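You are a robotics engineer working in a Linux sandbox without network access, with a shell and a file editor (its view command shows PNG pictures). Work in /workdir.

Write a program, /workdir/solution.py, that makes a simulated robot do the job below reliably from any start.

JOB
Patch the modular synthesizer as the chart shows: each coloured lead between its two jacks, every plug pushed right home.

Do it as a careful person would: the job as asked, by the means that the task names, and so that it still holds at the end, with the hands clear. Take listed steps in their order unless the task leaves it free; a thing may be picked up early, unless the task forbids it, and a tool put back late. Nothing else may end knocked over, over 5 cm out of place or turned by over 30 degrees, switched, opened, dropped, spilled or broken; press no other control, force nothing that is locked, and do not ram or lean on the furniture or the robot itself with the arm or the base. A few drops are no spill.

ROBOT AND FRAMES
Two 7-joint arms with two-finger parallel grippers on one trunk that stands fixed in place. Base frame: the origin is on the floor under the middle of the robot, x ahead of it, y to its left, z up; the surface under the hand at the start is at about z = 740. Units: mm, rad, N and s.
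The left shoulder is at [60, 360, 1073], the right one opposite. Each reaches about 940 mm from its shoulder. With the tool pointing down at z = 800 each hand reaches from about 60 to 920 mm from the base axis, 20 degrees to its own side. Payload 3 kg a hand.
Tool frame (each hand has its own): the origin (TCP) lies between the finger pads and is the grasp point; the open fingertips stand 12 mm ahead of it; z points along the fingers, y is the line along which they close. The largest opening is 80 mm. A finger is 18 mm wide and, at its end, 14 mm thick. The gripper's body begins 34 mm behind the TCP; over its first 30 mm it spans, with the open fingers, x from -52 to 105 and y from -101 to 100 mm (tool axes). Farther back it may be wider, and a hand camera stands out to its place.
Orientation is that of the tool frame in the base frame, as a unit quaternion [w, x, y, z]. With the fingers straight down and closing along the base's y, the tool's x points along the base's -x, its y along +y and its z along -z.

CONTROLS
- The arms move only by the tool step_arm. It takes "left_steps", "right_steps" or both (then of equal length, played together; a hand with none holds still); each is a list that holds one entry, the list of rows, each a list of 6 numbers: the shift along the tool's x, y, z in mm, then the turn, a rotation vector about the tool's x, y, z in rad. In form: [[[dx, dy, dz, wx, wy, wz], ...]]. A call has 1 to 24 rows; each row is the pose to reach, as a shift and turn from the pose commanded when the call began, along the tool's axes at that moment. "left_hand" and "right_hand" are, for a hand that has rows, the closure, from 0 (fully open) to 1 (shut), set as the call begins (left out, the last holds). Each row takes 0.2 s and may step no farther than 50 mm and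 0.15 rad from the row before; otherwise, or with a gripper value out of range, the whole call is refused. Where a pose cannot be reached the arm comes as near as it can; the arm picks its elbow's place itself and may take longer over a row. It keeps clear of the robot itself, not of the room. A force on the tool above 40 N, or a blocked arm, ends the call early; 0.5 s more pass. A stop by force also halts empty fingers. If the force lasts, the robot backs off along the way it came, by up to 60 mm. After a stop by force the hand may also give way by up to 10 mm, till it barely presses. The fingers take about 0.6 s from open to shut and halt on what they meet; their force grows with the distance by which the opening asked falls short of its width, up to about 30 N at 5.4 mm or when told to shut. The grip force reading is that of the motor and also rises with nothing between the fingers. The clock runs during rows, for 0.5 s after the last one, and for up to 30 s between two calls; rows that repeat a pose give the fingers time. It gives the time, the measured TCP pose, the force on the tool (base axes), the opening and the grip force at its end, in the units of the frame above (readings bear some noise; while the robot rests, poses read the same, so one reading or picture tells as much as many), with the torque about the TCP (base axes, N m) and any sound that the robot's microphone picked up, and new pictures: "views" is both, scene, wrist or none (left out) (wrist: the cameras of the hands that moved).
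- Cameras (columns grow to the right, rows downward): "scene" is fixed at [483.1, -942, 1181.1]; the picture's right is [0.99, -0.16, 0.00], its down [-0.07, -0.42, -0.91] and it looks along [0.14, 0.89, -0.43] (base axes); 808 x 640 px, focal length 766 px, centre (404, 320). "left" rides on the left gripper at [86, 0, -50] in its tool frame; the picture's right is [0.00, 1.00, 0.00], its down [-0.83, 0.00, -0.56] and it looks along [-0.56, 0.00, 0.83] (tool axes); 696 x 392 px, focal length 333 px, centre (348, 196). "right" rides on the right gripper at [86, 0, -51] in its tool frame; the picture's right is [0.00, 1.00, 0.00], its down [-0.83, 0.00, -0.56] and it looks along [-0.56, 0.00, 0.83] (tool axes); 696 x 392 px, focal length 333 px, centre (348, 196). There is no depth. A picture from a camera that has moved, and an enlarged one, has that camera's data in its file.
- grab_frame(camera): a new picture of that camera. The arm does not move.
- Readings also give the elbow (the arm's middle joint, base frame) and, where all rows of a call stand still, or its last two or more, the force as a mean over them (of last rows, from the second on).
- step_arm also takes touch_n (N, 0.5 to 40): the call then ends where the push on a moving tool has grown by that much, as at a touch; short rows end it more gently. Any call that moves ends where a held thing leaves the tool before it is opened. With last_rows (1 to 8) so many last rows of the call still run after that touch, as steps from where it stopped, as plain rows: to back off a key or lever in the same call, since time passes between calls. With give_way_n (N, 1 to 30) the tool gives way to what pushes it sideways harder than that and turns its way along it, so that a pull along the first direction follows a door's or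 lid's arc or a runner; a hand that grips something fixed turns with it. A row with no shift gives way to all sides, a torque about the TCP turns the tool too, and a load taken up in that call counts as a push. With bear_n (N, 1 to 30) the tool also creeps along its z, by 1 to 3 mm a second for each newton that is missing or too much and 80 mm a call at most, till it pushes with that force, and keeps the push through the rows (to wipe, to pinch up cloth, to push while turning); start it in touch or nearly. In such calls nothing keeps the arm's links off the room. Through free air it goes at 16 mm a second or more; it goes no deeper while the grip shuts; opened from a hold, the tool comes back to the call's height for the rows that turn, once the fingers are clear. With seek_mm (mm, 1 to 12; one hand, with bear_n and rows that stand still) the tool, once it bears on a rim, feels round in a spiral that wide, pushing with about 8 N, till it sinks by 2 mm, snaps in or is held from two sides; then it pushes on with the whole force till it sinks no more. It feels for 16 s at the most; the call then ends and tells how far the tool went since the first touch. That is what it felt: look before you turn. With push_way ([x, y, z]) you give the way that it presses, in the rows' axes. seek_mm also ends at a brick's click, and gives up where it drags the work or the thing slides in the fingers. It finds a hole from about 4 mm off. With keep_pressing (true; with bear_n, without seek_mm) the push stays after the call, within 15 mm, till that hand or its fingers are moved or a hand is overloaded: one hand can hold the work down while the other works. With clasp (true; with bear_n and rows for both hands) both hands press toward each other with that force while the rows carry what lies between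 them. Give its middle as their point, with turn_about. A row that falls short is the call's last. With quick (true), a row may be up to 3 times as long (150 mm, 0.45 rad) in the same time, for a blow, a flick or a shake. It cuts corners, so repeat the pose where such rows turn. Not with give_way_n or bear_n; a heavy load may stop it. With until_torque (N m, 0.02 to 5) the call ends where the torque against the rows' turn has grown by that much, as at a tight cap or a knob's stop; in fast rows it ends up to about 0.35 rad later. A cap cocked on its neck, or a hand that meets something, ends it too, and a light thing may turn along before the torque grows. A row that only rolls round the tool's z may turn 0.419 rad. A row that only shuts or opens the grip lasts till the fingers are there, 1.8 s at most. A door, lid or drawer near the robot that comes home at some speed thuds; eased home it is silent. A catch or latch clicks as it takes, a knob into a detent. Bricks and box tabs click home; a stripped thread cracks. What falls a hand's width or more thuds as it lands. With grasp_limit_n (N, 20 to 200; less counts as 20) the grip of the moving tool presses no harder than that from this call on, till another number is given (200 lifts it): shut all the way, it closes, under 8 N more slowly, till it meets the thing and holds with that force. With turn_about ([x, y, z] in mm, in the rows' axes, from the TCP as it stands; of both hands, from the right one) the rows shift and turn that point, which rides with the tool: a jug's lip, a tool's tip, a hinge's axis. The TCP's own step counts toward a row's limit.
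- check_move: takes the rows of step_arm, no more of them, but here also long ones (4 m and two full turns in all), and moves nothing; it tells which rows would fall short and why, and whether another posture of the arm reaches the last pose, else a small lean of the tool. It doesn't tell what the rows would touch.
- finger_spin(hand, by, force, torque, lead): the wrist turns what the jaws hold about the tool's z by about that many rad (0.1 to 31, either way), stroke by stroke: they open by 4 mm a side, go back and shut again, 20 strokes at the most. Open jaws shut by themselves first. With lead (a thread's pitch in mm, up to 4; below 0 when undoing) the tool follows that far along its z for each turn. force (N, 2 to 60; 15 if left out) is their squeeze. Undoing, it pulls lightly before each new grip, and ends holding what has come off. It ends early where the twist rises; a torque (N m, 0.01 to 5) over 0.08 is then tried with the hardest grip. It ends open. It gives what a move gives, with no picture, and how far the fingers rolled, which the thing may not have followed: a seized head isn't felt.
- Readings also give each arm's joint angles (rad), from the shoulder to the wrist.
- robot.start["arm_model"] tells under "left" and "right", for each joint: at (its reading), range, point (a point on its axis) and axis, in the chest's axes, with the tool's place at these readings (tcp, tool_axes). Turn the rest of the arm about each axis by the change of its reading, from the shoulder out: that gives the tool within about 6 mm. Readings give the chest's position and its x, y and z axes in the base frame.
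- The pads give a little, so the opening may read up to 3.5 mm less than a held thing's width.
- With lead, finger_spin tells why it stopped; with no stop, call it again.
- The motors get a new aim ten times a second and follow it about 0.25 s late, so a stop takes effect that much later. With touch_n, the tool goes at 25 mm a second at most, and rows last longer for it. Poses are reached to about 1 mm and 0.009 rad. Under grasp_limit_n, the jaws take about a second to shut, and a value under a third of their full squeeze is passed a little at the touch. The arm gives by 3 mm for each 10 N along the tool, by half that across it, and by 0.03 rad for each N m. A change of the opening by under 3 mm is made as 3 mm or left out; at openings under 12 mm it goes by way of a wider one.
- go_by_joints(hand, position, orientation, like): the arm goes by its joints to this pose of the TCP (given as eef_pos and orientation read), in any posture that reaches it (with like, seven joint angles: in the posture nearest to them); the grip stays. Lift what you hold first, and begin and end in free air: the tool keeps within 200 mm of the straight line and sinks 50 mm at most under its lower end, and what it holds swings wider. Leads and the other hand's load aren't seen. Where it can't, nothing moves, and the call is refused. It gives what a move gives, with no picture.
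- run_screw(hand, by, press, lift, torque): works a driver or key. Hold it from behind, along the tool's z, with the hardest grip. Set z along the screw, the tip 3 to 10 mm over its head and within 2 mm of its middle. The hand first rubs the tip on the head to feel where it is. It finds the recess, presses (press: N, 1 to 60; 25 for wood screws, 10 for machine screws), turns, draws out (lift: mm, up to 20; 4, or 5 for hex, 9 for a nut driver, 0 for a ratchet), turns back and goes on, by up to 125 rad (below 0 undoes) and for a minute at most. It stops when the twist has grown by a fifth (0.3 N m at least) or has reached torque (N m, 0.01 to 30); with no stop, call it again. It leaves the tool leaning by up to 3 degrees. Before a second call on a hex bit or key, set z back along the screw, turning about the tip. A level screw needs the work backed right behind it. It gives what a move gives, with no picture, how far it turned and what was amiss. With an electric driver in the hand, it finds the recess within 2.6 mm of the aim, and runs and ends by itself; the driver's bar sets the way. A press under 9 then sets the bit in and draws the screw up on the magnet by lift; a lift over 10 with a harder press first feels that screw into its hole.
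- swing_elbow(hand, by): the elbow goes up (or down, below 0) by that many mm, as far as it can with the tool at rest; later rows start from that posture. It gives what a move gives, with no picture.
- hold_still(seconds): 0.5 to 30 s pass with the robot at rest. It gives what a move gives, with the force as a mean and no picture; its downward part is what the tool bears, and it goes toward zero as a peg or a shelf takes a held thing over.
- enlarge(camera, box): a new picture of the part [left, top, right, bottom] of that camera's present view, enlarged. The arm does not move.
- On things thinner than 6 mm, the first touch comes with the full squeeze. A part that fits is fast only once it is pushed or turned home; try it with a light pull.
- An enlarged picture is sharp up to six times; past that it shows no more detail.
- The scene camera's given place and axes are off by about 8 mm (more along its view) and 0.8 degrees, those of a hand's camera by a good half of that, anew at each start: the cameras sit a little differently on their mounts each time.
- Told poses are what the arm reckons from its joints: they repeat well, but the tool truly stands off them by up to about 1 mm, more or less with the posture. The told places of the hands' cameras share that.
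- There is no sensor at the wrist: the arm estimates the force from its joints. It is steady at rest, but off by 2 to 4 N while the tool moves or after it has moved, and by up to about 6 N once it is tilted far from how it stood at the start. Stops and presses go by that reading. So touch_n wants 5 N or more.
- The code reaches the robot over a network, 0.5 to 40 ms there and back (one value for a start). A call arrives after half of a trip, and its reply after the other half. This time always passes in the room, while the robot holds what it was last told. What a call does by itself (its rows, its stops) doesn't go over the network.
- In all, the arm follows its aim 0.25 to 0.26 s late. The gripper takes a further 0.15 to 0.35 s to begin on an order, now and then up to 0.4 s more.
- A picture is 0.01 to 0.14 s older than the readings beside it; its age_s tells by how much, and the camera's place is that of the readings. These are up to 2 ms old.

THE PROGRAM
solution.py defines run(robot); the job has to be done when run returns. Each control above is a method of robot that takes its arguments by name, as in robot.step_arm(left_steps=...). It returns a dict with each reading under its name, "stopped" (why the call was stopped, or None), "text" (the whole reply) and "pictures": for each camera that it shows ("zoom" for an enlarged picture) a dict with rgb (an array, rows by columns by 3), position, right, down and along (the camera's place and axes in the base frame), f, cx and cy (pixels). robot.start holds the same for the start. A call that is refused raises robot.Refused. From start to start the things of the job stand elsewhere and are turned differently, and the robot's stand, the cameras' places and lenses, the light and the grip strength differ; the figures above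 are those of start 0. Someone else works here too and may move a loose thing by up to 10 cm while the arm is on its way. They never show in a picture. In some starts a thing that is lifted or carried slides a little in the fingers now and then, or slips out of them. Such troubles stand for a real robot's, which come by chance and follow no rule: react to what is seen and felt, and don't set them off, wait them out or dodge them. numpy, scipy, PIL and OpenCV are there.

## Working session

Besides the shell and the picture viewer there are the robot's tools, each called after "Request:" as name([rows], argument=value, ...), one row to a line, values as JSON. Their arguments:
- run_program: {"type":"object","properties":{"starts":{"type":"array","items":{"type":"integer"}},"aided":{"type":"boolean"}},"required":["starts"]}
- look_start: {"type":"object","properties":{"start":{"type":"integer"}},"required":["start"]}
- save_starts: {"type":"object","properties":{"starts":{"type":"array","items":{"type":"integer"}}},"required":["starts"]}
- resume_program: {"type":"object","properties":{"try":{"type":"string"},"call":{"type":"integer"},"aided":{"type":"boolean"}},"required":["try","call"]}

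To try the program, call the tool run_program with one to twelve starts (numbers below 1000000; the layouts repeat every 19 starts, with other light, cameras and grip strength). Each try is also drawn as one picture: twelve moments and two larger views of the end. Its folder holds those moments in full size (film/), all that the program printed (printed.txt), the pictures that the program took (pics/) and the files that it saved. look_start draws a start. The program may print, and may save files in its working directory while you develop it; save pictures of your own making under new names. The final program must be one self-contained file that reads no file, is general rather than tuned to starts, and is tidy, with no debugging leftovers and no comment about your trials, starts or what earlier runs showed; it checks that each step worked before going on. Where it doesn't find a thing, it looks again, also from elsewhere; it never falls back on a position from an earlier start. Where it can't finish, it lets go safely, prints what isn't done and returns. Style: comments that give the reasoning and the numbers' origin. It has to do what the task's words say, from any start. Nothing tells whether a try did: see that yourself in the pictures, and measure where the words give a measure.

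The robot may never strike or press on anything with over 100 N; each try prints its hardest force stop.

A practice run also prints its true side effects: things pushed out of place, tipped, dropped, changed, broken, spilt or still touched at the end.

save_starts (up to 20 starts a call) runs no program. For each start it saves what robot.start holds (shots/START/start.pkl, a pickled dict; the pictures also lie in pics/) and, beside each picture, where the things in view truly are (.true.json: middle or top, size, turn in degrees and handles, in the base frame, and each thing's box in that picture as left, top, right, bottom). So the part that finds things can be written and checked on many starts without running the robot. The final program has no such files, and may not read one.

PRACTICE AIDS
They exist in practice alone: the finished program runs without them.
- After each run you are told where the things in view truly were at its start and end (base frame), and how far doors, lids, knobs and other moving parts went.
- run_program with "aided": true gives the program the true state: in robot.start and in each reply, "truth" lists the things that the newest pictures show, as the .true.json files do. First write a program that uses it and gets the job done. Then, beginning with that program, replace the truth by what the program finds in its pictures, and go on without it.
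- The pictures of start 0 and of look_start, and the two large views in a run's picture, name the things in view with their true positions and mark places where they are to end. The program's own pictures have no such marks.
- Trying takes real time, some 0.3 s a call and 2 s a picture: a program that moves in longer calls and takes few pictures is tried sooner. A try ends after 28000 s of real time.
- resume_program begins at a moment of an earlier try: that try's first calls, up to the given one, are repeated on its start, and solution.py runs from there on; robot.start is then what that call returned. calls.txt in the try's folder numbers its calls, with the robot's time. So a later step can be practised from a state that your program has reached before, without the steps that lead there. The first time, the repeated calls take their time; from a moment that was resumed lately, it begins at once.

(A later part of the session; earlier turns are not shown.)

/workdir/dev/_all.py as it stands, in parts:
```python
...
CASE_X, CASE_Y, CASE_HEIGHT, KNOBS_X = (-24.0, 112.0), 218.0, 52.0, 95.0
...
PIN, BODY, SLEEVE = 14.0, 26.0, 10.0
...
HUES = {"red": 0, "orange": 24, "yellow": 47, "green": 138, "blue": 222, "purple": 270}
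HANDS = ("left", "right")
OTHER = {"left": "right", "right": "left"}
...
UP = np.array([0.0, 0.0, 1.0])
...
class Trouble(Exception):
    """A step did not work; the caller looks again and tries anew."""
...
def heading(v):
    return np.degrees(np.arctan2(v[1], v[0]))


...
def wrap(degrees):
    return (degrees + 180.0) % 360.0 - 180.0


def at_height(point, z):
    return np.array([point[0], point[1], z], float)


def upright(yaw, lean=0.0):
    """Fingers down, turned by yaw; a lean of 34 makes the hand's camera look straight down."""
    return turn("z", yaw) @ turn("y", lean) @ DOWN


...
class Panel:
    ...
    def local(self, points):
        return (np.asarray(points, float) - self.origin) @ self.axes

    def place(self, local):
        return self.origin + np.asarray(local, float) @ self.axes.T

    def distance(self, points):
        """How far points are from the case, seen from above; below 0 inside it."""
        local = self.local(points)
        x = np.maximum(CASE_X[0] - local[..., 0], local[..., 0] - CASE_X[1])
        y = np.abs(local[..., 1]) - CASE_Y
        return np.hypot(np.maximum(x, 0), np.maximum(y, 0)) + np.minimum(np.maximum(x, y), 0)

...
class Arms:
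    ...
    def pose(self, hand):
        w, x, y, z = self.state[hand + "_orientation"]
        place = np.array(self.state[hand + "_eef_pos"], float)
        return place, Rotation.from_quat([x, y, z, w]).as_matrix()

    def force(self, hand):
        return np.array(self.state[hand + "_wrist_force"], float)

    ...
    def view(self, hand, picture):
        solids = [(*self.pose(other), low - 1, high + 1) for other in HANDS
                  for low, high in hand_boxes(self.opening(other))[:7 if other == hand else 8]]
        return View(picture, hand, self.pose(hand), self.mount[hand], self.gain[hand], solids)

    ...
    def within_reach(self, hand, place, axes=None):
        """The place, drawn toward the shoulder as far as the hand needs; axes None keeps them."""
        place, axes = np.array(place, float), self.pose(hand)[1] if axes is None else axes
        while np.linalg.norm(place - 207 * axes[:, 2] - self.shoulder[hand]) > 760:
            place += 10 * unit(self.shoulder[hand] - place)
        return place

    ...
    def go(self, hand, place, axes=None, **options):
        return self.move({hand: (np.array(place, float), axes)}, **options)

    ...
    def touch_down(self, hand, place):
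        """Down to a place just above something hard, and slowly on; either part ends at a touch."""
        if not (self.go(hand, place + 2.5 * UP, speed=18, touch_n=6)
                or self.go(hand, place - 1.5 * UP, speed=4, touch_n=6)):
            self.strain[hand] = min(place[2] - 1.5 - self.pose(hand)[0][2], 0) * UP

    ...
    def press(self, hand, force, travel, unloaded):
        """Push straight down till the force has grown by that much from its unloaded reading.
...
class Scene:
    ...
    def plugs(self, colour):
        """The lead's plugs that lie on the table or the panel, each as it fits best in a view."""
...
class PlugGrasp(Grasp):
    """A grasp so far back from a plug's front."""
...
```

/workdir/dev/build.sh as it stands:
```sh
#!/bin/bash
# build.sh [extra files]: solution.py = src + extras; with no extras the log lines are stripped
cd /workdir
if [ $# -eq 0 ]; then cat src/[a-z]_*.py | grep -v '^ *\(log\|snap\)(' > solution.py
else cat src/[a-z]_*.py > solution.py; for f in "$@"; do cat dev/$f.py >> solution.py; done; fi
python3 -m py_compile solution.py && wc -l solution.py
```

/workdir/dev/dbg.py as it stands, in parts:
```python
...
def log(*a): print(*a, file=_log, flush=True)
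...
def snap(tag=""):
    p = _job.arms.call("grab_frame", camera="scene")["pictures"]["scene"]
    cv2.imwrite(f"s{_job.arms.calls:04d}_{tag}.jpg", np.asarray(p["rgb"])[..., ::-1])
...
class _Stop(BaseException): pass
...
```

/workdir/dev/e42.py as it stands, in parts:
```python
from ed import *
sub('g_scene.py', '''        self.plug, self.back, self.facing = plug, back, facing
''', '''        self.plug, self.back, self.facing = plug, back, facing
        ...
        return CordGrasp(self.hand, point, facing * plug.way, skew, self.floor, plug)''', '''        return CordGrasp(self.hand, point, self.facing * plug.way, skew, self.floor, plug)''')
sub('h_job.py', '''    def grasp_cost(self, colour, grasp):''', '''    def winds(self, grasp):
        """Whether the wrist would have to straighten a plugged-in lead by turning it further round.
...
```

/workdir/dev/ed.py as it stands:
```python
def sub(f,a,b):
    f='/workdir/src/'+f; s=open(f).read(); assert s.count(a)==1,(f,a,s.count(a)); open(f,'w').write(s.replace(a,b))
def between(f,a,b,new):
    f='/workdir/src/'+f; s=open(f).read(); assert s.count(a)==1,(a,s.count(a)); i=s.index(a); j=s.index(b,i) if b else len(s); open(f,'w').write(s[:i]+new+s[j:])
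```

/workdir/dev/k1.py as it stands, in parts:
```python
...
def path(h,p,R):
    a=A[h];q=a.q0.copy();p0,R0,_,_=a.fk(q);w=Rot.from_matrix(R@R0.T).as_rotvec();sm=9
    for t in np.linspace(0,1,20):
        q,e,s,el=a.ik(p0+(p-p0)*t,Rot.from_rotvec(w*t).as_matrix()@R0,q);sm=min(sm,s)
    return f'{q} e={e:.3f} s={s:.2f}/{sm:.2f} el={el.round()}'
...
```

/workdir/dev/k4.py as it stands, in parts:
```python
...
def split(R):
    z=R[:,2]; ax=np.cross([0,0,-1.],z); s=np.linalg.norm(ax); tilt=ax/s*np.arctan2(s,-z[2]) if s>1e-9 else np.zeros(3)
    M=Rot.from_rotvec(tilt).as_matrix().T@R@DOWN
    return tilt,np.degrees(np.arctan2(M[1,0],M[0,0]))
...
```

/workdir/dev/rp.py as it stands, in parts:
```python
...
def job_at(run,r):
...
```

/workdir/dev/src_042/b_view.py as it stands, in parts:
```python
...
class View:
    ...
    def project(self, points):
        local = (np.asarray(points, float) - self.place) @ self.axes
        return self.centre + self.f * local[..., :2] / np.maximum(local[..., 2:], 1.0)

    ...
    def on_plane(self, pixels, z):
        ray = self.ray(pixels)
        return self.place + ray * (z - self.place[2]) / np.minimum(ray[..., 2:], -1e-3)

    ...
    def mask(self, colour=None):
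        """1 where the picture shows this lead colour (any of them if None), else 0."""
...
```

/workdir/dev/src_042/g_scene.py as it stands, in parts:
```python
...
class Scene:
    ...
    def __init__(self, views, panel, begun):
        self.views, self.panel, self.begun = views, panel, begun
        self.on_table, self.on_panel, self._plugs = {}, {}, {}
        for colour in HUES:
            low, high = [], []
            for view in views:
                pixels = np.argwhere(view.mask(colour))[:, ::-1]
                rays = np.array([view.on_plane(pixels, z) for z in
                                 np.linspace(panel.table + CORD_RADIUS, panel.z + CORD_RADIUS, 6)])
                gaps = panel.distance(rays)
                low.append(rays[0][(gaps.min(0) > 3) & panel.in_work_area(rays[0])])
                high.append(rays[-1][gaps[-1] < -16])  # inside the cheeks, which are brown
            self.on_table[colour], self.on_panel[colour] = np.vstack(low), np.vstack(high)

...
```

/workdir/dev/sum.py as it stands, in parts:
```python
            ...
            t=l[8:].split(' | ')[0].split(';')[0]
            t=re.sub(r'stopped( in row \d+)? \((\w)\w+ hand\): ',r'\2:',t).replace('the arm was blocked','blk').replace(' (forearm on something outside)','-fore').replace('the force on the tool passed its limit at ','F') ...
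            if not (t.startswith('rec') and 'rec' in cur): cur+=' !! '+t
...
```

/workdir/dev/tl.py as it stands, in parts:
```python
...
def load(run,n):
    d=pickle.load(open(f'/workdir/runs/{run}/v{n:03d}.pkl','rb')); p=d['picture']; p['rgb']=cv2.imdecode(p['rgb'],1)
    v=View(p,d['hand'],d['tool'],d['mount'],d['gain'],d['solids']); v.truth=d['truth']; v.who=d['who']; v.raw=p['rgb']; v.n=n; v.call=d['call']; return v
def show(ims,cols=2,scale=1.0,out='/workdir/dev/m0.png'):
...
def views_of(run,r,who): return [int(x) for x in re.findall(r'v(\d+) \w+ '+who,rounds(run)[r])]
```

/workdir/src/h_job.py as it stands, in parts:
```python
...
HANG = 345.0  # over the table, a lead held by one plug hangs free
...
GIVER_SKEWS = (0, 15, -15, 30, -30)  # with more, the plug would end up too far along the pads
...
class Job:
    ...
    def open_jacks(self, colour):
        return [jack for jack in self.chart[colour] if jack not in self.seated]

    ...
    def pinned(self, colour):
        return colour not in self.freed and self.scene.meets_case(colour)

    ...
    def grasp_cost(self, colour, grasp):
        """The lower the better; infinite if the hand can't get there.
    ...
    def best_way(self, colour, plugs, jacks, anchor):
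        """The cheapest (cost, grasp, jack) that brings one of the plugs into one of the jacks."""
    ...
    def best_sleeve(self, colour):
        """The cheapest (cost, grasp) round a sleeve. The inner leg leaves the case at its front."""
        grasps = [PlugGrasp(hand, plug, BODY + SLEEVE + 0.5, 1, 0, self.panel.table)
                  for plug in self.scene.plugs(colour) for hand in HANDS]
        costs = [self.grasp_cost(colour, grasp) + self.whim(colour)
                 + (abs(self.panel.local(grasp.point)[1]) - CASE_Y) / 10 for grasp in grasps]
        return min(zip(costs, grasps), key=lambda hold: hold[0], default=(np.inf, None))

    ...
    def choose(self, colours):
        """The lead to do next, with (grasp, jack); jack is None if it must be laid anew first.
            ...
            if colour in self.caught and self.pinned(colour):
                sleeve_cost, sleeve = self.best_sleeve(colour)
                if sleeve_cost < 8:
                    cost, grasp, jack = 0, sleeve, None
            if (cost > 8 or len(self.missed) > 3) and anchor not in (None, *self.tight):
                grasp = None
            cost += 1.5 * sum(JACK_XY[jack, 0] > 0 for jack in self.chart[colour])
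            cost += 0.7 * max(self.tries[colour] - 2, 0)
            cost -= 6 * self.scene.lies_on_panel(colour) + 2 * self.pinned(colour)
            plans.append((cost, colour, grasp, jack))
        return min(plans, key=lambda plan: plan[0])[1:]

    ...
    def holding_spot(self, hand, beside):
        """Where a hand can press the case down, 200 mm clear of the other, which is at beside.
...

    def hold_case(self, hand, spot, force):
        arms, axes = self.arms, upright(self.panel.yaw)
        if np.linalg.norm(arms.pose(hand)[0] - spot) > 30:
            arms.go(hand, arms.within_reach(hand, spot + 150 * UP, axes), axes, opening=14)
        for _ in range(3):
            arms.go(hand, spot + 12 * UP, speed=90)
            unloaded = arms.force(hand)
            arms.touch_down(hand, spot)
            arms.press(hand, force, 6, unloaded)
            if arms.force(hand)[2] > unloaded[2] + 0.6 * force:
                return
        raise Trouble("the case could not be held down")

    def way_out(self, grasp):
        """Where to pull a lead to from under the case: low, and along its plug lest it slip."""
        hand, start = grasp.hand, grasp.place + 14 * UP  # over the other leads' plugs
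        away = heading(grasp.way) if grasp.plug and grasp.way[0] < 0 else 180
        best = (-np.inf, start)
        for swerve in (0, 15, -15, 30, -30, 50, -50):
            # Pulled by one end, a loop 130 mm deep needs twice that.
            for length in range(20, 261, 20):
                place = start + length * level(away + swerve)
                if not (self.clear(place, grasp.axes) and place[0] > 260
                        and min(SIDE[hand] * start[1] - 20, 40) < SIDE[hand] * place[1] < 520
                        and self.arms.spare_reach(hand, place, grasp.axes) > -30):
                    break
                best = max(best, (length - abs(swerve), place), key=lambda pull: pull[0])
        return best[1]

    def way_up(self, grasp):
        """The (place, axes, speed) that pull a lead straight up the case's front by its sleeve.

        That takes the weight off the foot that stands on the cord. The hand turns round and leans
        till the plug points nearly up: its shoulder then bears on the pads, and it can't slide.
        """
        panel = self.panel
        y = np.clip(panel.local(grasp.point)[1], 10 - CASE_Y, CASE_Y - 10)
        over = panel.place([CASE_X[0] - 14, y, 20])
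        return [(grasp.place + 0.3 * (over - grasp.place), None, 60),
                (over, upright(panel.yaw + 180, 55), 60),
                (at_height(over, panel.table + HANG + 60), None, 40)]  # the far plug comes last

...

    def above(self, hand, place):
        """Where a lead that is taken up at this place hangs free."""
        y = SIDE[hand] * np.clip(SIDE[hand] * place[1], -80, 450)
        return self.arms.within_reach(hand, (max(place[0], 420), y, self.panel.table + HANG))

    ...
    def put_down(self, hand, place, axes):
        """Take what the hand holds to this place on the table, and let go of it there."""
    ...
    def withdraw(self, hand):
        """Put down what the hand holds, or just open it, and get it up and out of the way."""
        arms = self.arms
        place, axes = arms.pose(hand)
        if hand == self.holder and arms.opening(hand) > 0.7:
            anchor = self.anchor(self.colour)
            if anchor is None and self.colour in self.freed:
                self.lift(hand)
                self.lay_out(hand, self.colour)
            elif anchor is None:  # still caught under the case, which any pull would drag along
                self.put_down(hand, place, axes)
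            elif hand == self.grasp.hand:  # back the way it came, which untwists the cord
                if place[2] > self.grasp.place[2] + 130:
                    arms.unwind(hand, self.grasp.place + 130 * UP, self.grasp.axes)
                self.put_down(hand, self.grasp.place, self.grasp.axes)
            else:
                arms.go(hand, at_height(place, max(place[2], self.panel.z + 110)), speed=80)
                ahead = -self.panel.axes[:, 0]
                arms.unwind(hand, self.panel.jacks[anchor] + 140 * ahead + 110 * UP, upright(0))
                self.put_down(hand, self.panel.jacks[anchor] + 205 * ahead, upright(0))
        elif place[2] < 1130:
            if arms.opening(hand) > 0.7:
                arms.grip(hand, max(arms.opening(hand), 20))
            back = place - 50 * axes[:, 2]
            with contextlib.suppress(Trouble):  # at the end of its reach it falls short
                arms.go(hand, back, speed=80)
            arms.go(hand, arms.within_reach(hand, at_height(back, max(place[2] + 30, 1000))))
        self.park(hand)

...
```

```bash
cd /workdir/dev; grep -n "ROUND\|TROUBLE" ../runs/038_start30/log.txt | cut -c1-170 | head -40; python3 t6.py 038_start30 2>&1 | tail -30; cat t6.py; cat rp.py
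```

```text
40:ROUND blue anchor None jack 15 ('left', array([565.4, 337.9, 745.2]), -170, 0, True) pinned False
98:ROUND blue anchor 15 jack 12 ('left', array([ 479.3, -241.8,  745.2]), -160, 0, True) pinned False
151:ROUND green anchor None jack 1 ('right', array([ 554.4, -271.9,  745.2]), -166, 0, True) pinned True
174:TROUBLE a move was stopped in row 8 (right hand): the held thing left the tool; the commanded pose is now the measured one
188:ROUND green anchor None jack 1 ('right', array([ 522.8, -317.6,  745.2]), -138, 0, True) pinned True
219:TROUBLE a move was stopped in row 7 (right hand): the held thing left the tool; the commanded pose is now the measured one
233:ROUND green anchor None jack None ('right', array([ 531.6, -334.1,  745.4]), -101, 0, True) pinned True
260:TROUBLE the fingers find no room beside the green lead
270:ROUND red anchor None jack 5 ('right', array([ 473.1, -369.7,  745.2]), -168, 0, True) pinned False
331:ROUND red anchor 5 jack 10 ('left', array([482.7,  57.8, 745.1]), 169, 0, True) pinned False
383:ROUND green anchor None jack 1 ('right', array([ 505.1, -338.5,  745.2]), -128, 0, True) pinned True
407:TROUBLE a move was stopped in row 7 (right hand): the held thing left the tool; the commanded pose is now the measured one
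421:ROUND green anchor None jack None ('right', array([ 512.1, -340.2,  745.4]), -111, 0, True) pinned True
460:TROUBLE a move was stopped in row 8 (right hand): the held thing left the tool; the commanded pose is now the measured one
474:ROUND green anchor None jack 1 ('right', array([ 489.9, -387.5,  745.2]), -113, 0, True) pinned True
497:TROUBLE a move was stopped in row 7 (right hand): the held thing left the tool; the commanded pose is now the measured one
511:ROUND green anchor None jack None ('right', array([ 481. , -385.2,  745.6]), -127, 0, True) pinned True
534:TROUBLE a move was stopped in row 8 (right hand): the held thing left the tool; the commanded pose is now the measured one
552:ROUND green anchor None jack 6 ('right', array([ 413.8, -380. ,  745.2]), -159, 0, True) pinned True
574:TROUBLE a move was stopped in row 6 (right hand): the held thing left the tool; the commanded pose is now the measured one
592:ROUND green anchor None jack None ('right', array([ 411. , -379.3,  745.7]), -160, 0, True) pinned True
615:TROUBLE a move was stopped in row 7 (right hand): the held thing left the tool; the commanded pose is now the measured one
633:ROUND purple anchor None jack None ('left', array([711.4, 245.7, 741.7]), 31, 0, False) pinned False
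662:ROUND purple anchor None jack 11 ('left', array([398.8,  91.7, 745.1]), 73, 0, True) pinned False
721:ROUND purple anchor 11 jack 8 ('right', array([ 407.1, -155.7,  745.2]), -178, 0, True) pinned False
784:ROUND yellow anchor None jack 3 ('left', array([512.8, 219.2, 745.2]), 178, 0, True) pinned False
842:ROUND yellow anchor 3 jack 2 ('left', array([505.3,  35.7, 745.1]), -168, 0, True) pinned False
901:ROUND green anchor None jack 1 ('right', array([ 437.8, -442.1,  745.1]), -127, 0, True) pinned True
925:TROUBLE a move was stopped in row 5 (right hand): the held thing left the tool; the commanded pose is now the measured one
943:ROUND green anchor None jack None ('right', array([ 457.8, -429. ,  745.4]), -125, 0, True) pinned False
972:ROUND green anchor None jack 6 ('right', array([ 450.6, -128.5,  745.2]), 143, 0, True) pinned False
992:TROUBLE the green plug does not sit right in the right hand
1010:ROUND green anchor None jack 6 ('right', array([ 425.5, -231.3,  745.2]), -172, 0, True) pinned False
1069:ROUND green anchor 6 jack 1 ('left', array([621.1, 250.7, 745.2]), -176, -30, True) pinned False
1077:TROUBLE the green lead is not where it was
1125:ROUND orange anchor None jack 7 ('right', array([ 556.6, -381.5,  745.2]), -116, 0, True) pinned True
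038_start30 r1:(682,-72,-3) r5:(662,-69,-10) r6:(640,-79,-16) r10:(635,-88,-16) r11:(624,-97,-18) r12:(622,-105,-17) r13:(616,-118,-17) r14:(611,-120,-17) r15:(604,-122,-19) r22:(616,-137,-14) r24:(588,-68,-19)
import pickle,glob,sys,numpy as np
for run in sys.argv[1:]:
    last=None;o=[]
    for i,f in enumerate(sorted(glob.glob(f'/workdir/runs/{run}/state*.pkl'))):
        p,y=pickle.load(open(f,'rb'))['panel']
        if last is None or np.linalg.norm(p-last[0])>3 or abs(y-last[1])>1:
            o.append(f'r{i+1}:({p[0]:.0f},{p[1]:.0f},{y:.0f})'); last=(p,y)
    print(run,*o)
"""replay the planner on recorded rounds: python3 rp.py run [rounds]"""
from tl import *
import _all
_all.log=lambda *a:None
class R:
    Refused=Exception
    def __init__(s,n): s.start=pickle.load(open(f'/workdir/shots/{n%19}/start.pkl','rb'))
def job_at(run,r):
    n=int(run.split('start')[1]); job=Job(R(n)); txt=rounds(run)[r]
    c=int(re.search(r'after call (\d+)',txt)[1]); st=pickle.load(open(f'/workdir/runs/{run}/state{c:04d}.pkl','rb'))
    job.panel=Panel(*st['panel']); job.plan=st['plan']; job.chart=st['chart']; job.seated=st['seated']; job.tries=st['tries']; job.arms.wall=st['wall'] if st['wall']<1e4 else 560
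    job.freed={c for c in job.chart if job.anchor(c) is not None}|set(st.get('freed',()))
    vs=[load(run,k) for k in views_of(run,r,'survey')]
    if not vs: return None,None
    job.panel=track_panel(vs[:2],job.panel,job.plan)
    job.scene=Scene(vs,job.panel,[c for c in job.chart if job.anchor(c) is not None])
    return job,txt
if __name__=='__main__':
    run=sys.argv[1]
    for r in [int(a) for a in sys.argv[2:]] or range(1,len(rounds(run))):
        job,txt=job_at(run,r)
        if not job: continue
        t=time.time(); cols=job.left_to_do(); cols=[c for c in cols if job.anchor(c) is not None][:1] or cols
        c,g,j=job.choose(cols)
        old=re.search(r'ROUND (.*)',txt); old=re.sub(r'array|[(),\'\[\]]|\.\d+','',old[1]) if old else ''
        new=f"{c} j{j} "+(f"{g.hand[0]} {g.point[:2].round()} h{heading(g.way):.0f} sk{g.skew} back{g.back} cost{job.grasp_cost(c,g):.1f}" if g else '-')
        print(run[4:],r,new,'| old',re.sub(' +',' ',old)[:60],f'{time.time()-t:.1f}s')
```

```bash
cd /workdir/dev; python3 - <<'E'
from tl import *
ims=[]
for run in ('038_start30','038_start49'):
  for r in (1,2,3):
    v=[load(run,n) for n in views_of(run,r,'survey')][1]
    im=np.clip(v.rgb,0,255).astype(np.uint8)[40:392,170:560].copy(); cv2.putText(im,f'{run} {r}',(4,14),0,.45,(255,255,0),1,cv2.LINE_AA); ims.append(im)
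show(ims,3,1.25)
E
```

```text
(no output)
```

View /workdir/dev/m0.png

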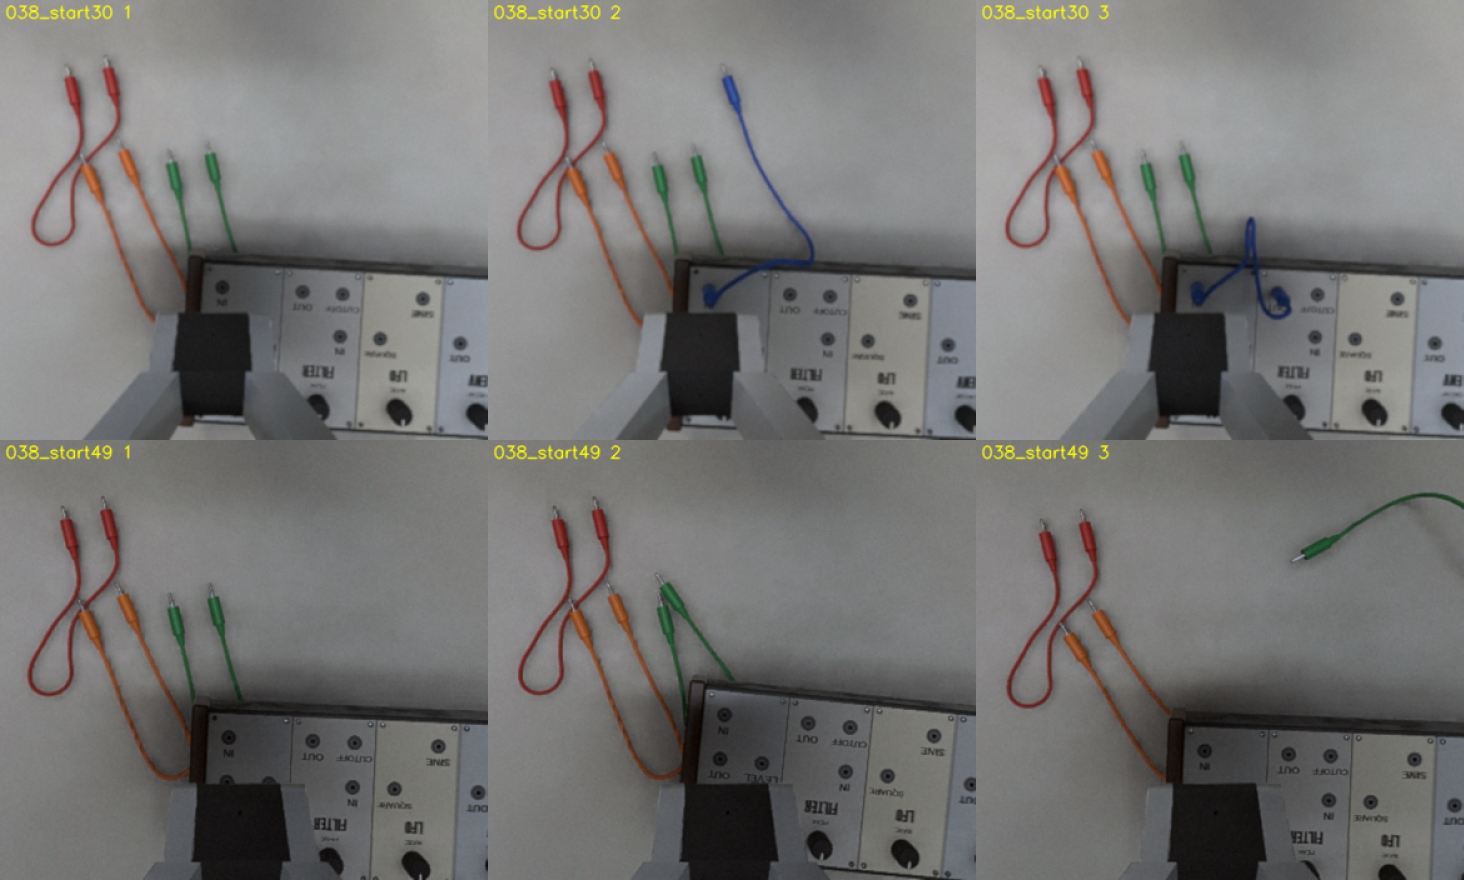

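```bash
cd /workdir/runs; grep -h "draw_out" 03[4-8]_*/log.txt 04*/log.txt | wc -l; for d in 03[6-8]_* 04[0-2]_*; do grep -H "draw_out" $d/log.txt | grep -i "stopped" | sed 's/q=.*ey=[-0-9]*//; s/\/log.txt: *//; s/stopped in row//; s/the force on the tool//' | cut -c1-170; done | head -50; cat ../dev/x6.py ../dev/x7.py
```

```text
136
038_start30c146 t=254.4 draw_out R p=[ 471.7 -348.   766.1] F=[-0.4 -1.3  0.9] op=0.0     8 (right hand): the held thing left the tool; the commanded pose is now the meas
038_start30c178 t=307.8 draw_out R p=[ 520.5 -319.2  752.3] F=[ 0.8 -0.4  0.8] op=9.9     2 (left hand):  passed its limit at 40 N (the readings are from after the stop);
038_start30c187 t=319.7 draw_out R p=[ 452.1 -382.3  765.2] F=[ 0.9 -1.7  0.7] op=0.0     7 (right hand): the held thing left the tool; the commanded pose is now the meas
038_start30c352 t=608.8 draw_out R p=[ 453.9 -405.9  766.2] F=[-0.6 -1.5  0.1] op=0.0     7 (right hand): the held thing left the tool; the commanded pose is now the meas
038_start30c384 t=663.0 draw_out R p=[ 511.8 -340.6  752.7] F=[ 0.7 -0.9 -0.5] op=9.9     2 (left hand):  passed its limit at 40 N (the readings are from after the stop);
038_start30c401 t=684.2 draw_out R p=[ 422.7 -414.5  765.5] F=[-0.5 -0.9  0.9] op=0.0     8 (right hand): the held thing left the tool; the commanded pose is now the meas
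038_start30c434 t=740.3 draw_out R p=[ 422.1 -438.   765.6] F=[-0.2 -0.2  0.9] op=0.0     7 (right hand): the held thing left the tool; the commanded pose is now the meas
038_start30c467 t=797.0 draw_out R p=[ 388.2 -454.2  765.6] F=[-0.3 -1.1  1.5] op=0.0     8 (right hand): the held thing left the tool; the commanded pose is now the meas
038_start30c502 t=854.9 draw_out R p=[ 365.7 -438.   765.6] F=[-0.5 -2.1  0.1] op=0.0     6 (right hand): the held thing left the tool; the commanded pose is now the meas
038_start30c538 t=911.5 draw_out R p=[ 350.4 -451.5  765.3] F=[-0.3 -1.3  0.6] op=0.0     7 (right hand): the held thing left the tool; the commanded pose is now the meas
038_start30c811 t=1387.2 draw_out R p=[ 377.8 -467.1  764.9] F=[ 0.1 -2.3  0.7] op=0.0     5 (right hand): the held thing left the tool; the commanded pose is now the mea
038_start30c992 t=1707.8 draw_out R p=[ 512.  -409.9  765.1] F=[-1.5 -3.3  1.8] op=10.2     6 (left hand):  passed its limit at 40 N (the readings are from after the stop
038_start49c48 t=75.1 draw_out R p=[ 492.3 -331.1  766.3] F=[ 1.4  0.  -0.3] op=0.0     7 (right hand): the held thing left the tool; the commanded pose is now the measur
038_start49c90 t=152.7 draw_out R p=[ 612.7 -270.7 1041.2] F=[ 4.9  1.5 -2.8] op=5.8     10 (left hand):  passed its limit at 84 N (the readings are from after the stop);
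038_start55c192 t=316.8 draw_out L p=[467.1 124.4 768.3] F=[-0.5  1.   0.5] op=10.4     7 (right hand):  passed its limit at 40 N (the readings are from after the stop); 
038_start57c513 t=899.7 draw_out L p=[431.  174.3 766.5] F=[-2.6 -1.5 -0.5] op=0.0     6 (left hand): the held thing left the tool; the commanded pose is now the measured
040_start57c48 t=70.1 draw_out L p=[295.   71.2 765.6] F=[-1.8  0.9 -0.6] op=10.1     15 (right hand):  passed its limit at 40 N (the readings are from after the stop); t
042_start57c48 t=73.0 draw_out L p=[302.8  74.5 767. ] F=[-1.3 -0.8 -1. ] op=10.1     15 (right hand):  passed its limit at 40 N (the readings are from after the stop); t
def _run(robot):
    st = pickle.load(open(STATE, "rb"))
    start0 = pickle.load(open(START, "rb"))
    class Wrap:
        def __init__(s): s.start = start0; s.Refused = robot.Refused
        def __getattr__(s, n): return getattr(robot, n)
    job = Job(Wrap())
    job.arms.call("hold_still", seconds=0.5)
    for h in HANDS: job.arms.lens[h] = job.arms.look(h)
    job.panel = Panel(*st["panel"]); job.plan = st["plan"]; job.chart = st["chart"]; job.seated = st["seated"]; job.tries = st["tries"]
    job.freed = st["freed"]; job.arms.wall = st["wall"]; job.arms.mount = st["mount"]; job.arms.gain = st["gain"]
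    if job.seated: job.scene = True
    job.patch()
MAX_ROUNDS = 4
for _n in ("insert", "rake", "drag_out"): _after(_n)
_run0 = _run
def _run(robot):
    """finds the saved state that belongs to the moment from which this try resumes"""
    global STATE, START
    import glob, re
    for f in glob.glob("/workdir/runs/02[4-9]_start*/log.txt") + glob.glob("/workdir/runs/03?_start*/log.txt"):
        d = f[:-8]
        if "PANEL" not in open(f).read(): continue
        t = None
        for l in open(f):
            m = re.match(r"    c\d+ t=([\d.]+) \w+ ([LR]) p=\[([^]]*)\]", l)
            if m: t, h, p = float(m[1]), {"L": "left", "R": "right"}[m[2]], np.array(m[3].split(), float)
            m = re.match(r"== round \d+ after call (\d+)", l)
            if m and abs(t - robot.start["time_s"]) < 6 and np.abs(p - robot.start[h + "_eef_pos"]).max() < 0.35:
                STATE, START = f"{d}/state{int(m[1]):04d}.pkl", f"/workdir/shots/{int(d.split('start')[1]) % 19}/start.pkl"
    print(STATE)
    _run0(robot)
```

```bash
cd /workdir/dev; python3 - <<'E'
from ed import *
f='h_job.py'
between(f,'    def hold_case(self, hand, spot, force):','    def way_out(','''    def hold_case(self, hand, spot, force):
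        """Press the case down with this force; with none, stand just over it lest it rise far."""
        arms, axes = self.arms, upright(self.panel.yaw)
        if np.linalg.norm(arms.pose(hand)[0] - spot) > 30:
            arms.go(hand, arms.within_reach(hand, spot + 150 * UP, axes), axes, opening=14)
        if not force:
            arms.go(hand, spot + GAP * UP, speed=25, touch_n=6)
            return
        for _ in range(3):
            arms.go(hand, spot + 12 * UP, speed=90)
            unloaded = arms.force(hand)
            arms.touch_down(hand, spot)
            arms.press(hand, force, 6, unloaded)
            if arms.force(hand)[2] > unloaded[2] + 0.6 * force:
                return
        raise Trouble("the case could not be held down")

''')
between(f,'    def way_up(self, grasp):','    def above(','''    def pull_level(self, grasp, spot):
        """Draw a lead out along the table, the case held down. Returns whether it came."""
        arms, hand = self.arms, grasp.hand
        unloaded, out, jolted = arms.force(hand), self.way_out(grasp), True
        goals = [(grasp.place + 14 * UP, {}), (out, {"touch_n": 11}), (self.above(hand, out), {})]
        for _ in range(7):
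            # The case rolls on the cord; 14 N is nearly three times what that drags it with.
            if spot is not None and jolted:
                self.hold_case(OTHER[hand], spot, 14)
            # It also rocks on the cord, and a jolt ends both the pull and the hold.
            jolted = arms.go(hand, goals[0][0], speed=100, pressing=True, **goals[0][1])
            tension = np.linalg.norm(arms.force(hand) - unloaded)
            log("NOTE tension", round(tension, 1), jolted)
            goals = goals if jolted else goals[1:]
            if tension > 9 or not goals:  # with more, the plug slips or the case is dragged along
                return tension < 9
        return False

    def pull_up(self, grasp, spot):
        """Draw a lead up the case's front by its sleeve. Returns whether it came.

        That takes the weight off a foot that stands on the cord. The hand turns round and leans
        till the plug points nearly up: its shoulder then bears on the pads, and it can't slide.
        """
        arms, hand, panel = self.arms, grasp.hand, self.panel
        y = np.clip(panel.local(grasp.point)[1], 10 - CASE_Y, CASE_Y - 10)
        over = panel.place([CASE_X[0] - 14, y, 20])
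        self.hold_case(OTHER[hand], spot, 0)
        arms.go(hand, grasp.place + 0.3 * (over - grasp.place), speed=60)
        unloaded = arms.force(hand)
        arms.go(hand, over, upright(panel.yaw + 180, 55), speed=60)
        for z in np.arange(over[2] + 30, panel.table + HANG + 70, 30):
            arms.go(hand, at_height(over, z), speed=20, pressing=True)
            snap("up")
        return arms.force(hand)[2] > unloaded[2] - 11

    def draw_out(self, colour, grasp):
        """Draw a lead out from under the case and up, while the other hand looks after the case."""
        helper = OTHER[grasp.hand]
        spot = self.holding_spot(helper, grasp.place)
        if spot is None and grasp.by_sleeve:
            raise Trouble("there is no place to hold the case down at")
        self.caught.add(colour)  # till it is out
        self.kinked.add(colour)  # its bend rolls up tight under the case's weight
        if not (self.pull_up if grasp.by_sleeve else self.pull_level)(grasp, spot):
            raise Trouble(f"the {colour} lead is caught under the case")
        self.withdraw(helper)

''')
sub(f,'''            elif anchor is None:  # still caught under the case, which any pull would drag along
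                self.put_down(hand, place, axes)
''','''            elif anchor is None:  # still caught under the case, which any pull would drag along
                self.put_down(hand, self.grasp.place, self.grasp.axes)
''')
sub(f,'''        grasps = [PlugGrasp(hand, plug, BODY + SLEEVE + 0.5, 1, 0, self.panel.table)
                  for plug in self.scene.plugs(colour) for hand in HANDS]
''','''        grasps = [PlugGrasp(hand, plug, BODY + SLEEVE + 0.5, 1, skew, self.panel.table)
                  for plug in self.scene.plugs(colour) for hand in HANDS for skew in GIVER_SKEWS]
''')
sub(f,'+ 2 * self.pinned(colour)','+ 3 * self.pinned(colour)')
E
cat > x11.py <<'E'
MAX_ROUNDS = 3
_init2 = Job.__init__
def _init3(self, robot):
    global GAP
    _init2(self, robot); GAP = (6, 12)[int(robot.start["left_eef_pos"][0] * 10) % 2]; log("NOTE GAP", GAP)
Job.__init__ = _init3
_adv2 = Job.advance
def _adv3(self, colours):
    if self.freed: raise _Stop()
    return _adv2(self, colours)
Job.advance = _adv3
def _ho(self, *a):
    snap("end"); raise _Stop()
Job.hand_over = _ho
E
cd ..; dev/build.sh dbg x11; cd dev; python3 - <<'E'
from rp import *
for run in ('038_start30','038_start49'):
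    job,_=job_at(run,1)
    for p in job.scene.plugs('green'):
        for sk in GIVER_SKEWS:
            g=PlugGrasp('right',p,BODY+SLEEVE+.5,1,sk,job.panel.table)
            print(run,p.front,round(heading(p.way)),sk,round(job.grasp_cost('green',g),1), round((abs(job.panel.local(g.point)[1]) - CASE_Y) / 10,1), job.holding_spot('left',g.place))
    print(job.choose(list(job.chart))[0])
E
```

```text
2113 solution.py
038_start30 [ 563.23 -308.45  745.17] -167 0 0.0 1.5 [750.57  -7.32 803.72]
038_start30 [ 563.23 -308.45  745.17] -167 15 1.6 1.5 [750.57  -7.32 803.72]
038_start30 [ 563.23 -308.45  745.17] -167 -15 2.2 1.5 [750.57  -7.32 803.72]
038_start30 [ 563.23 -308.45  745.17] -167 30 5.5 1.5 [750.57  -7.32 803.72]
038_start30 [ 563.23 -308.45  745.17] -167 -30 inf 1.5 [750.57  -7.32 803.72]
038_start30 [ 555.23 -271.61  745.17] -166 0 0.0 -2.2 [750.57  -7.32 803.72]
038_start30 [ 555.23 -271.61  745.17] -166 15 inf -2.2 [750.57  -7.32 803.72]
038_start30 [ 555.23 -271.61  745.17] -166 -15 0.8 -2.2 [750.57  -7.32 803.72]
038_start30 [ 555.23 -271.61  745.17] -166 30 inf -2.2 [750.57  -7.32 803.72]
038_start30 [ 555.23 -271.61  745.17] -166 -30 inf -2.2 [750.57  -7.32 803.72]
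blue
038_start49 [ 555.53 -270.23  746.21] -166 0 0.0 -2.3 [750.14  -6.22 804.76]
038_start49 [ 555.53 -270.23  746.21] -166 15 inf -2.3 [750.14  -6.22 804.76]
038_start49 [ 555.53 -270.23  746.21] -166 -15 0.8 -2.3 [750.14  -6.22 804.76]
038_start49 [ 555.53 -270.23  746.21] -166 30 inf -2.3 [750.14  -6.22 804.76]
038_start49 [ 555.53 -270.23  746.21] -166 -30 inf -2.3 [750.14  -6.22 804.76]
038_start49 [ 563.87 -307.03  746.21] -167 0 0.0 1.4 [750.14  -6.22 804.76]
038_start49 [ 563.87 -307.03  746.21] -167 15 2.2 1.4 [750.14  -6.22 804.76]
038_start49 [ 563.87 -307.03  746.21] -167 -15 2.8 1.4 [750.14  -6.22 804.76]
038_start49 [ 563.87 -307.03  746.21] -167 30 5.5 1.4 [750.14  -6.22 804.76]
038_start49 [ 563.87 -307.03  746.21] -167 -30 inf 1.4 [750.14  -6.22 804.76]
green
```

```bash
cd /workdir/dev; python3 - <<'E'
from rp import *
for run in ('038_start30','038_start49'):
    job,_=job_at(run,1)
    for c in job.chart:
        cost,g,j=job.best_way(c,job.scene.plugs(c),job.open_jacks(c),None)
        print(run,c,round(cost,1),job.pinned(c),len(job.scene.on_panel[c]),(job.panel.distance(job.scene.on_table[c])<12).sum())
E
```

```text
038_start30 red 0.4 False 0 0
038_start30 orange 0.7 True 0 11
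038_start30 yellow 0.5 False 0 0
038_start30 green 0.5 False 0 2
038_start30 blue 0.4 False 0 0
038_start30 purple 6.4 False 0 0
038_start49 red 0.2 False 0 0
038_start49 orange 1.4 True 0 44
038_start49 yellow 0.6 False 0 0
038_start49 green 0.3 True 0 33
038_start49 blue 0.5 False 0 0
038_start49 purple 6.5 False 0 0
```

```bash
cd /workdir/dev; cat > t41.py <<'E'
from rp import *
seen={}
for d in sorted(glob.glob('/workdir/runs/0[234]*_start*')):
    run=os.path.basename(d); n=int(run.split('start')[1])
    if int(run[:3])<24: continue
    try:
        if 'PANEL' not in open(d+'/log.txt').read(): continue
    except: continue
    seen[n]=run
for n,run in sorted(seen.items(),key=lambda kv:(kv[0]%19,kv[0])):
    try: job,_=job_at(run,1)
    except Exception as e: print(run,e); continue
    o=[]
    for c in HUES:
        d=np.sort(job.panel.distance(job.scene.on_table[c]))
        if len(d)>4 and d[3]<45: o.append(f'{c}:{d[3]:.0f}/{d[min(15,len(d)-1)]:.0f}')
    print(n%19,run,*o)
E
timeout 550 python3 t41.py
```

```text
0 024_start38 yellow:5/14 green:4/5 blue:34/34 purple:3/5
0 042_start57 yellow:4/8 green:4/5 blue:33/34 purple:4/5
2 024_start21 orange:17/19 green:3/5 purple:3/5
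2 039_start40 orange:18/19 green:3/3 purple:3/4
4 024_start4 orange:15/16 yellow:31/102 green:30/31
7 024_start26 green:3/4 purple:4/6
7 042_start45 green:3/4 purple:5/7
9 024_start28 green:3/6 purple:3/6
9 038_start47 green:4/5 purple:4/7
10 024_start48 green:3/5 purple:25/26
10 038_start67 green:4/6 purple:24/26
11 024_start11 orange:7/9 green:4/6
11 038_start30 orange:10/14 green:13/27
11 038_start49 orange:7/9 green:4/7
12 024_start31 orange:9/11 green:4/6 purple:3/5
12 039_start50 orange:32/34 green:3/4 purple:3/3
13 042_start32 green:3/4 purple:16/17
14 038_start52 green:43/45 purple:24/25
15 024_start15 orange:5/8 yellow:4/6 green:3/4 purple:4/6
16 024_start16 green:4/8 purple:12/13
17 024_start36 green:5/6 purple:3/4
17 038_start55 green:3/4 purple:3/4
18 024_start18 green:4/5 purple:4/5
18 042_start37 green:3/4 purple:3/4
```

```bash
cd /workdir/dev; sed -n '/def mask/,/^    def [a-z]*(/p' ../src/b_view.py; python3 - <<'E'
from rp import *
job,_=job_at('038_start30',1)
v=job.scene.views[1]
u=v.project(np.array([600,-280,742.])).astype(int)
sl=np.s_[u[1]-50:u[1]+60,u[0]-60:u[0]+60]
a=np.clip(v.rgb[sl],0,255).astype(np.uint8); m=np.repeat(v.mask('green')[sl][...,None],3,2)*255
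show([cv2.resize(a,None,fx=5,fy=5,interpolation=0),cv2.resize(m.astype(np.uint8),None,fx=5,fy=5,interpolation=0)],2)
E
```

```text
    def mask(self, colour=None):
        """1 where the picture shows this lead colour (any of them if None), else 0."""
        if self._colours is None:
            rgb = cv2.GaussianBlur(self.rgb, (0, 0), 0.6)
            hue = cv2.cvtColor(rgb, cv2.COLOR_RGB2HSV)[..., 0]
            off = np.abs(wrap(hue[..., None] - np.float32(list(HUES.values()))))
            # Leads are 0.5 to 0.85 saturated; half of that marks their edge. The 12 keeps the
            # grain of dark parts from passing as colour.
            strength = np.ptp(rgb, axis=2) / (rgb.max(2) + 12.0)
            needed = np.float32([0.42, 0.45, 0.42, 0.27, 0.33, 0.25])[off.argmin(2)]
            self._colours = np.where((strength > needed) & (off.min(2) < 25), off.argmin(2), -1)
        if colour is None:
            return np.float32(self._colours >= 0)
        return np.float32(self._colours == list(HUES).index(colour))


def white_balance(rgb):
    """Table and panel fill most of a picture from above, and they are nearly grey."""
    pixels = np.asarray(rgb, float).reshape(-1, 3)
    pixels = pixels[pixels.mean(1) >= np.median(pixels.mean(1))]
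    return np.median(pixels / np.maximum(pixels.mean(1, keepdims=True), 1.0), axis=0)


def grid(x_range, y_range, z, step=1.0):
    x, y = np.meshgrid(np.arange(*x_range, step), np.arange(*y_range, step), indexing="ij")
    return np.stack([x, y, np.full_like(x, z, float)], -1)


def circle(count):
    angles = np.arange(count) * 2 * np.pi / count
    return np.stack([np.cos(angles), np.sin(angles), np.zeros(count)], -1)
```

View /workdir/dev/m0.png

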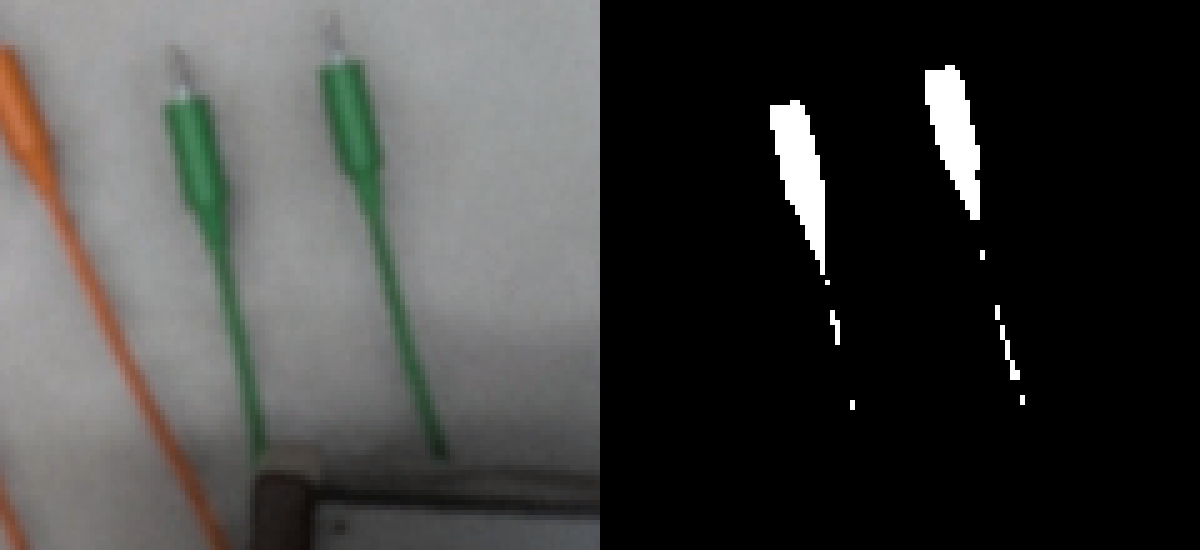

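```bash
cd /workdir/dev; grep -n "_colours" ../src/*.py; grep -n "mask(" ../src/*.py | cut -c1-150; python3 - <<'E'
from ed import *
f='b_view.py'
between(f,'    def mask(self, colour=None):','\n\ndef white_balance','''    def mask(self, colour=None, thin=False):
        """1 where the picture shows this lead colour (any of them if None), else 0.

        From afar a cord is 3 pixels wide, and blur takes a third of its colour; thin allows for it.
        """
        if self._colours is None:
            rgb = cv2.GaussianBlur(self.rgb, (0, 0), 0.6)
            hue = cv2.cvtColor(rgb, cv2.COLOR_RGB2HSV)[..., 0]
            off = np.abs(wrap(hue[..., None] - np.float32(list(HUES.values()))))
            # Leads are 0.5 to 0.85 saturated; half of that marks their edge. The 12 keeps the
            # grain of dark parts from passing as colour. Wood is as warm as a faint cord.
            strength = np.ptp(rgb, axis=2) / (rgb.max(2) + 12.0) * (off.min(2) < 25)
            self._colours = [np.where(strength > np.float32(needed)[off.argmin(2)], off.argmin(2), -1)
                             for needed in ((0.42, 0.45, 0.42, 0.27, 0.33, 0.25),
                                            (0.38, 0.42, 0.38, 0.18, 0.24, 0.18))]
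        colours = self._colours[thin]
        return np.float32(colours >= 0 if colour is None else colours == list(HUES).index(colour))
''')
sub('g_scene.py','pixels = np.argwhere(view.mask(colour))[:, ::-1]','pixels = np.argwhere(view.mask(colour, thin=True))[:, ::-1]')
E
cat > t42.py <<'E'
from rp import *
from scipy import ndimage
seen={}
for d in sorted(glob.glob('/workdir/runs/0[234]*_start*')):
    run=os.path.basename(d); n=int(run.split('start')[1])
    if int(run[:3])<24: continue
    try:
        if 'PANEL' not in open(d+'/log.txt').read(): continue
    except: continue
    seen[n]=run
for n,run in sorted(seen.items(),key=lambda kv:(kv[0]%19,kv[0])):
    job,_=job_at(run,1)
    o=[]
    for c in HUES:
        P=job.scene.on_table[c]; d=np.sort(job.panel.distance(P))
        strong=np.vstack([v.on_plane(np.argwhere(v.mask(c))[:,::-1],742.) for v in job.scene.views])
        far=(cKDTree(strong).query(P)[0]>25).sum() if len(strong) and len(P) else -1
        o.append(f'{c[0]}:{len(P)},f{far},p{len(job.scene.on_panel[c])}'+(f',D{d[3]:.0f}' if len(d)>4 and d[3]<25 else ''))
    print(n%19,n,*o)
E
timeout 550 python3 t42.py
```

```text
../src/b_view.py:16:        self._colours = None
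../src/b_view.py:63:        if self._colours is None:
../src/b_view.py:71:            self._colours = np.where((strength > needed) & (off.min(2) < 25), off.argmin(2), -1)
../src/b_view.py:73:            return np.float32(self._colours >= 0)
../src/b_view.py:74:        return np.float32(self._colours == list(HUES).index(colour))
../src/b_view.py:61:    def mask(self, colour=None):
../src/c_panel.py:57:    brightness, coloured = view.brightness(), view.mask()
../src/c_panel.py:147:        shown = view.shows(points) & (view.sample(view.mask(), points) < 0.1)
../src/d_chart.py:13:        mask = np.uint8(view.mask())
../src/d_chart.py:18:            if view.sample(view.mask(), view.place + 100 * rays, 1).mean() > 0.45:
../src/d_chart.py:25:                colours.append(max(HUES, key=lambda colour: view.mask(colour)[core].sum()))
../src/e_plug.py:63:    inside = cv2.blur(view.sample(view.mask(colour), lines), (5, 1))
../src/e_plug.py:136:    mask = view.mask(colour)
../src/g_scene.py:14:                pixels = np.argwhere(view.mask(colour))[:, ::-1]
../src/h_job.py:353:            points = [view.on_plane(np.argwhere(view.mask(colour))[:, ::-1], grasp.point[2])
../src/h_job.py:800:        pixels = np.argwhere(view.mask() > view.mask(colour))[:, ::-1]
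../src/h_job.py:867:                    shown[jack] = max(shown[jack], close.sample(close.mask(colour), axis).mean())
0 38 r:1310,f0,p0 o:1349,f0,p0 y:766,f0,p0,D5 g:1442,f0,p0,D4 b:1297,f0,p0 p:1457,f3,p0,D3
0 57 r:1251,f0,p0 o:1300,f0,p0 y:898,f0,p0,D4 g:1291,f0,p0,D4 b:1471,f0,p0 p:1400,f0,p0,D3
2 21 r:1313,f0,p0 o:1204,f0,p0,D17 y:1329,f0,p0 g:1587,f0,p0,D3 b:1457,f0,p0 p:1976,f1,p0,D3
2 40 r:2766,f0,p0 o:2583,f0,p0,D18 y:2746,f0,p0 g:3147,f0,p1104,D3 b:2963,f0,p0 p:3642,f0,p0,D3
4 4 r:1193,f0,p0 o:1280,f0,p0,D15 y:1249,f0,p0 g:716,f0,p0 b:1616,f0,p0 p:2735,f0,p0
7 26 r:907,f0,p0 o:1741,f1,p0 y:1911,f4,p0 g:1943,f0,p0,D3 b:1493,f0,p0 p:943,f0,p0,D4
7 45 r:839,f0,p0 o:1517,f0,p0 y:1392,f0,p0 g:1692,f0,p0,D3 b:1489,f0,p0 p:898,f0,p0,D5
9 28 r:936,f0,p0 o:1064,f9,p0 y:1526,f1,p0 g:1156,f0,p0,D3 b:1619,f0,p0 p:1097,f0,p0,D3
9 47 r:1045,f0,p0 o:1285,f0,p0 y:1585,f0,p0 g:1871,f0,p0,D4 b:1434,f0,p0 p:901,f0,p0,D4
10 48 r:1341,f0,p0 o:829,f0,p0 y:1476,f0,p0 g:1356,f0,p0,D3 b:1776,f0,p0 p:842,f0,p0,D24
10 67 r:1265,f0,p0 o:892,f0,p0 y:1281,f0,p0 g:1298,f0,p0,D4 b:1559,f0,p0 p:737,f0,p0,D24
11 11 r:1260,f1,p0 o:1169,f0,p0,D7 y:1606,f0,p0 g:845,f0,p0,D4 b:1558,f0,p0 p:951,f0,p0
11 30 r:769,f18,p0 o:791,f1,p0,D9 y:1385,f0,p0 g:703,f0,p0,D4 b:1371,f0,p0 p:894,f0,p0
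11 49 r:1170,f0,p0 o:1186,f3,p0,D7 y:1510,f0,p0 g:809,f0,p0,D4 b:1445,f0,p0 p:785,f0,p0
12 31 r:1383,f0,p0 o:1092,f0,p0,D9 y:777,f0,p0 g:830,f0,p314,D3 b:1123,f0,p0 p:2384,f1,p0,D3
12 50 r:2644,f0,p0 o:1910,f0,p0 y:1477,f0,p0 g:2396,f0,p851,D3 b:2634,f0,p0 p:4698,f0,p0,D3
13 32 r:1196,f0,p0 o:1347,f0,p0 y:1758,f1,p0 g:1980,f0,p0,D3 b:1581,f0,p0 p:1324,f0,p0,D16
14 52 r:1056,f0,p0 o:1213,f0,p0 y:644,f0,p0 g:1267,f0,p0 b:1515,f0,p0 p:1481,f0,p0,D23
15 15 r:1197,f0,p0 o:1609,f0,p0,D5 y:1521,f0,p0,D4 g:3085,f0,p0,D3 b:853,f0,p0 p:1195,f0,p0,D4
16 16 r:927,f0,p0 o:1276,f0,p0 y:1207,f0,p0 g:1201,f0,p0,D4 b:1455,f0,p0 p:3395,f0,p0,D12
17 36 r:1874,f0,p0 o:1586,f0,p0 y:1577,f0,p0 g:2166,f0,p0,D4 b:2512,f0,p0 p:2944,f0,p0,D3
17 55 r:2617,f0,p0 o:2411,f0,p0 y:1643,f0,p0 g:2850,f0,p0,D3 b:2440,f0,p0 p:3010,f0,p0,D3
18 18 r:1110,f0,p0 o:1117,f0,p0 y:1311,f0,p0 g:1898,f0,p0,D4 b:1107,f0,p0 p:1560,f0,p0,D4
18 37 r:1423,f0,p0 o:1326,f0,p0 y:1408,f0,p0 g:1781,f0,p0,D3 b:1148,f0,p0 p:1644,f0,p0,D3
```

```bash
cd /workdir; dev/build.sh dbg x11
```

```text
2116 solution.py
```

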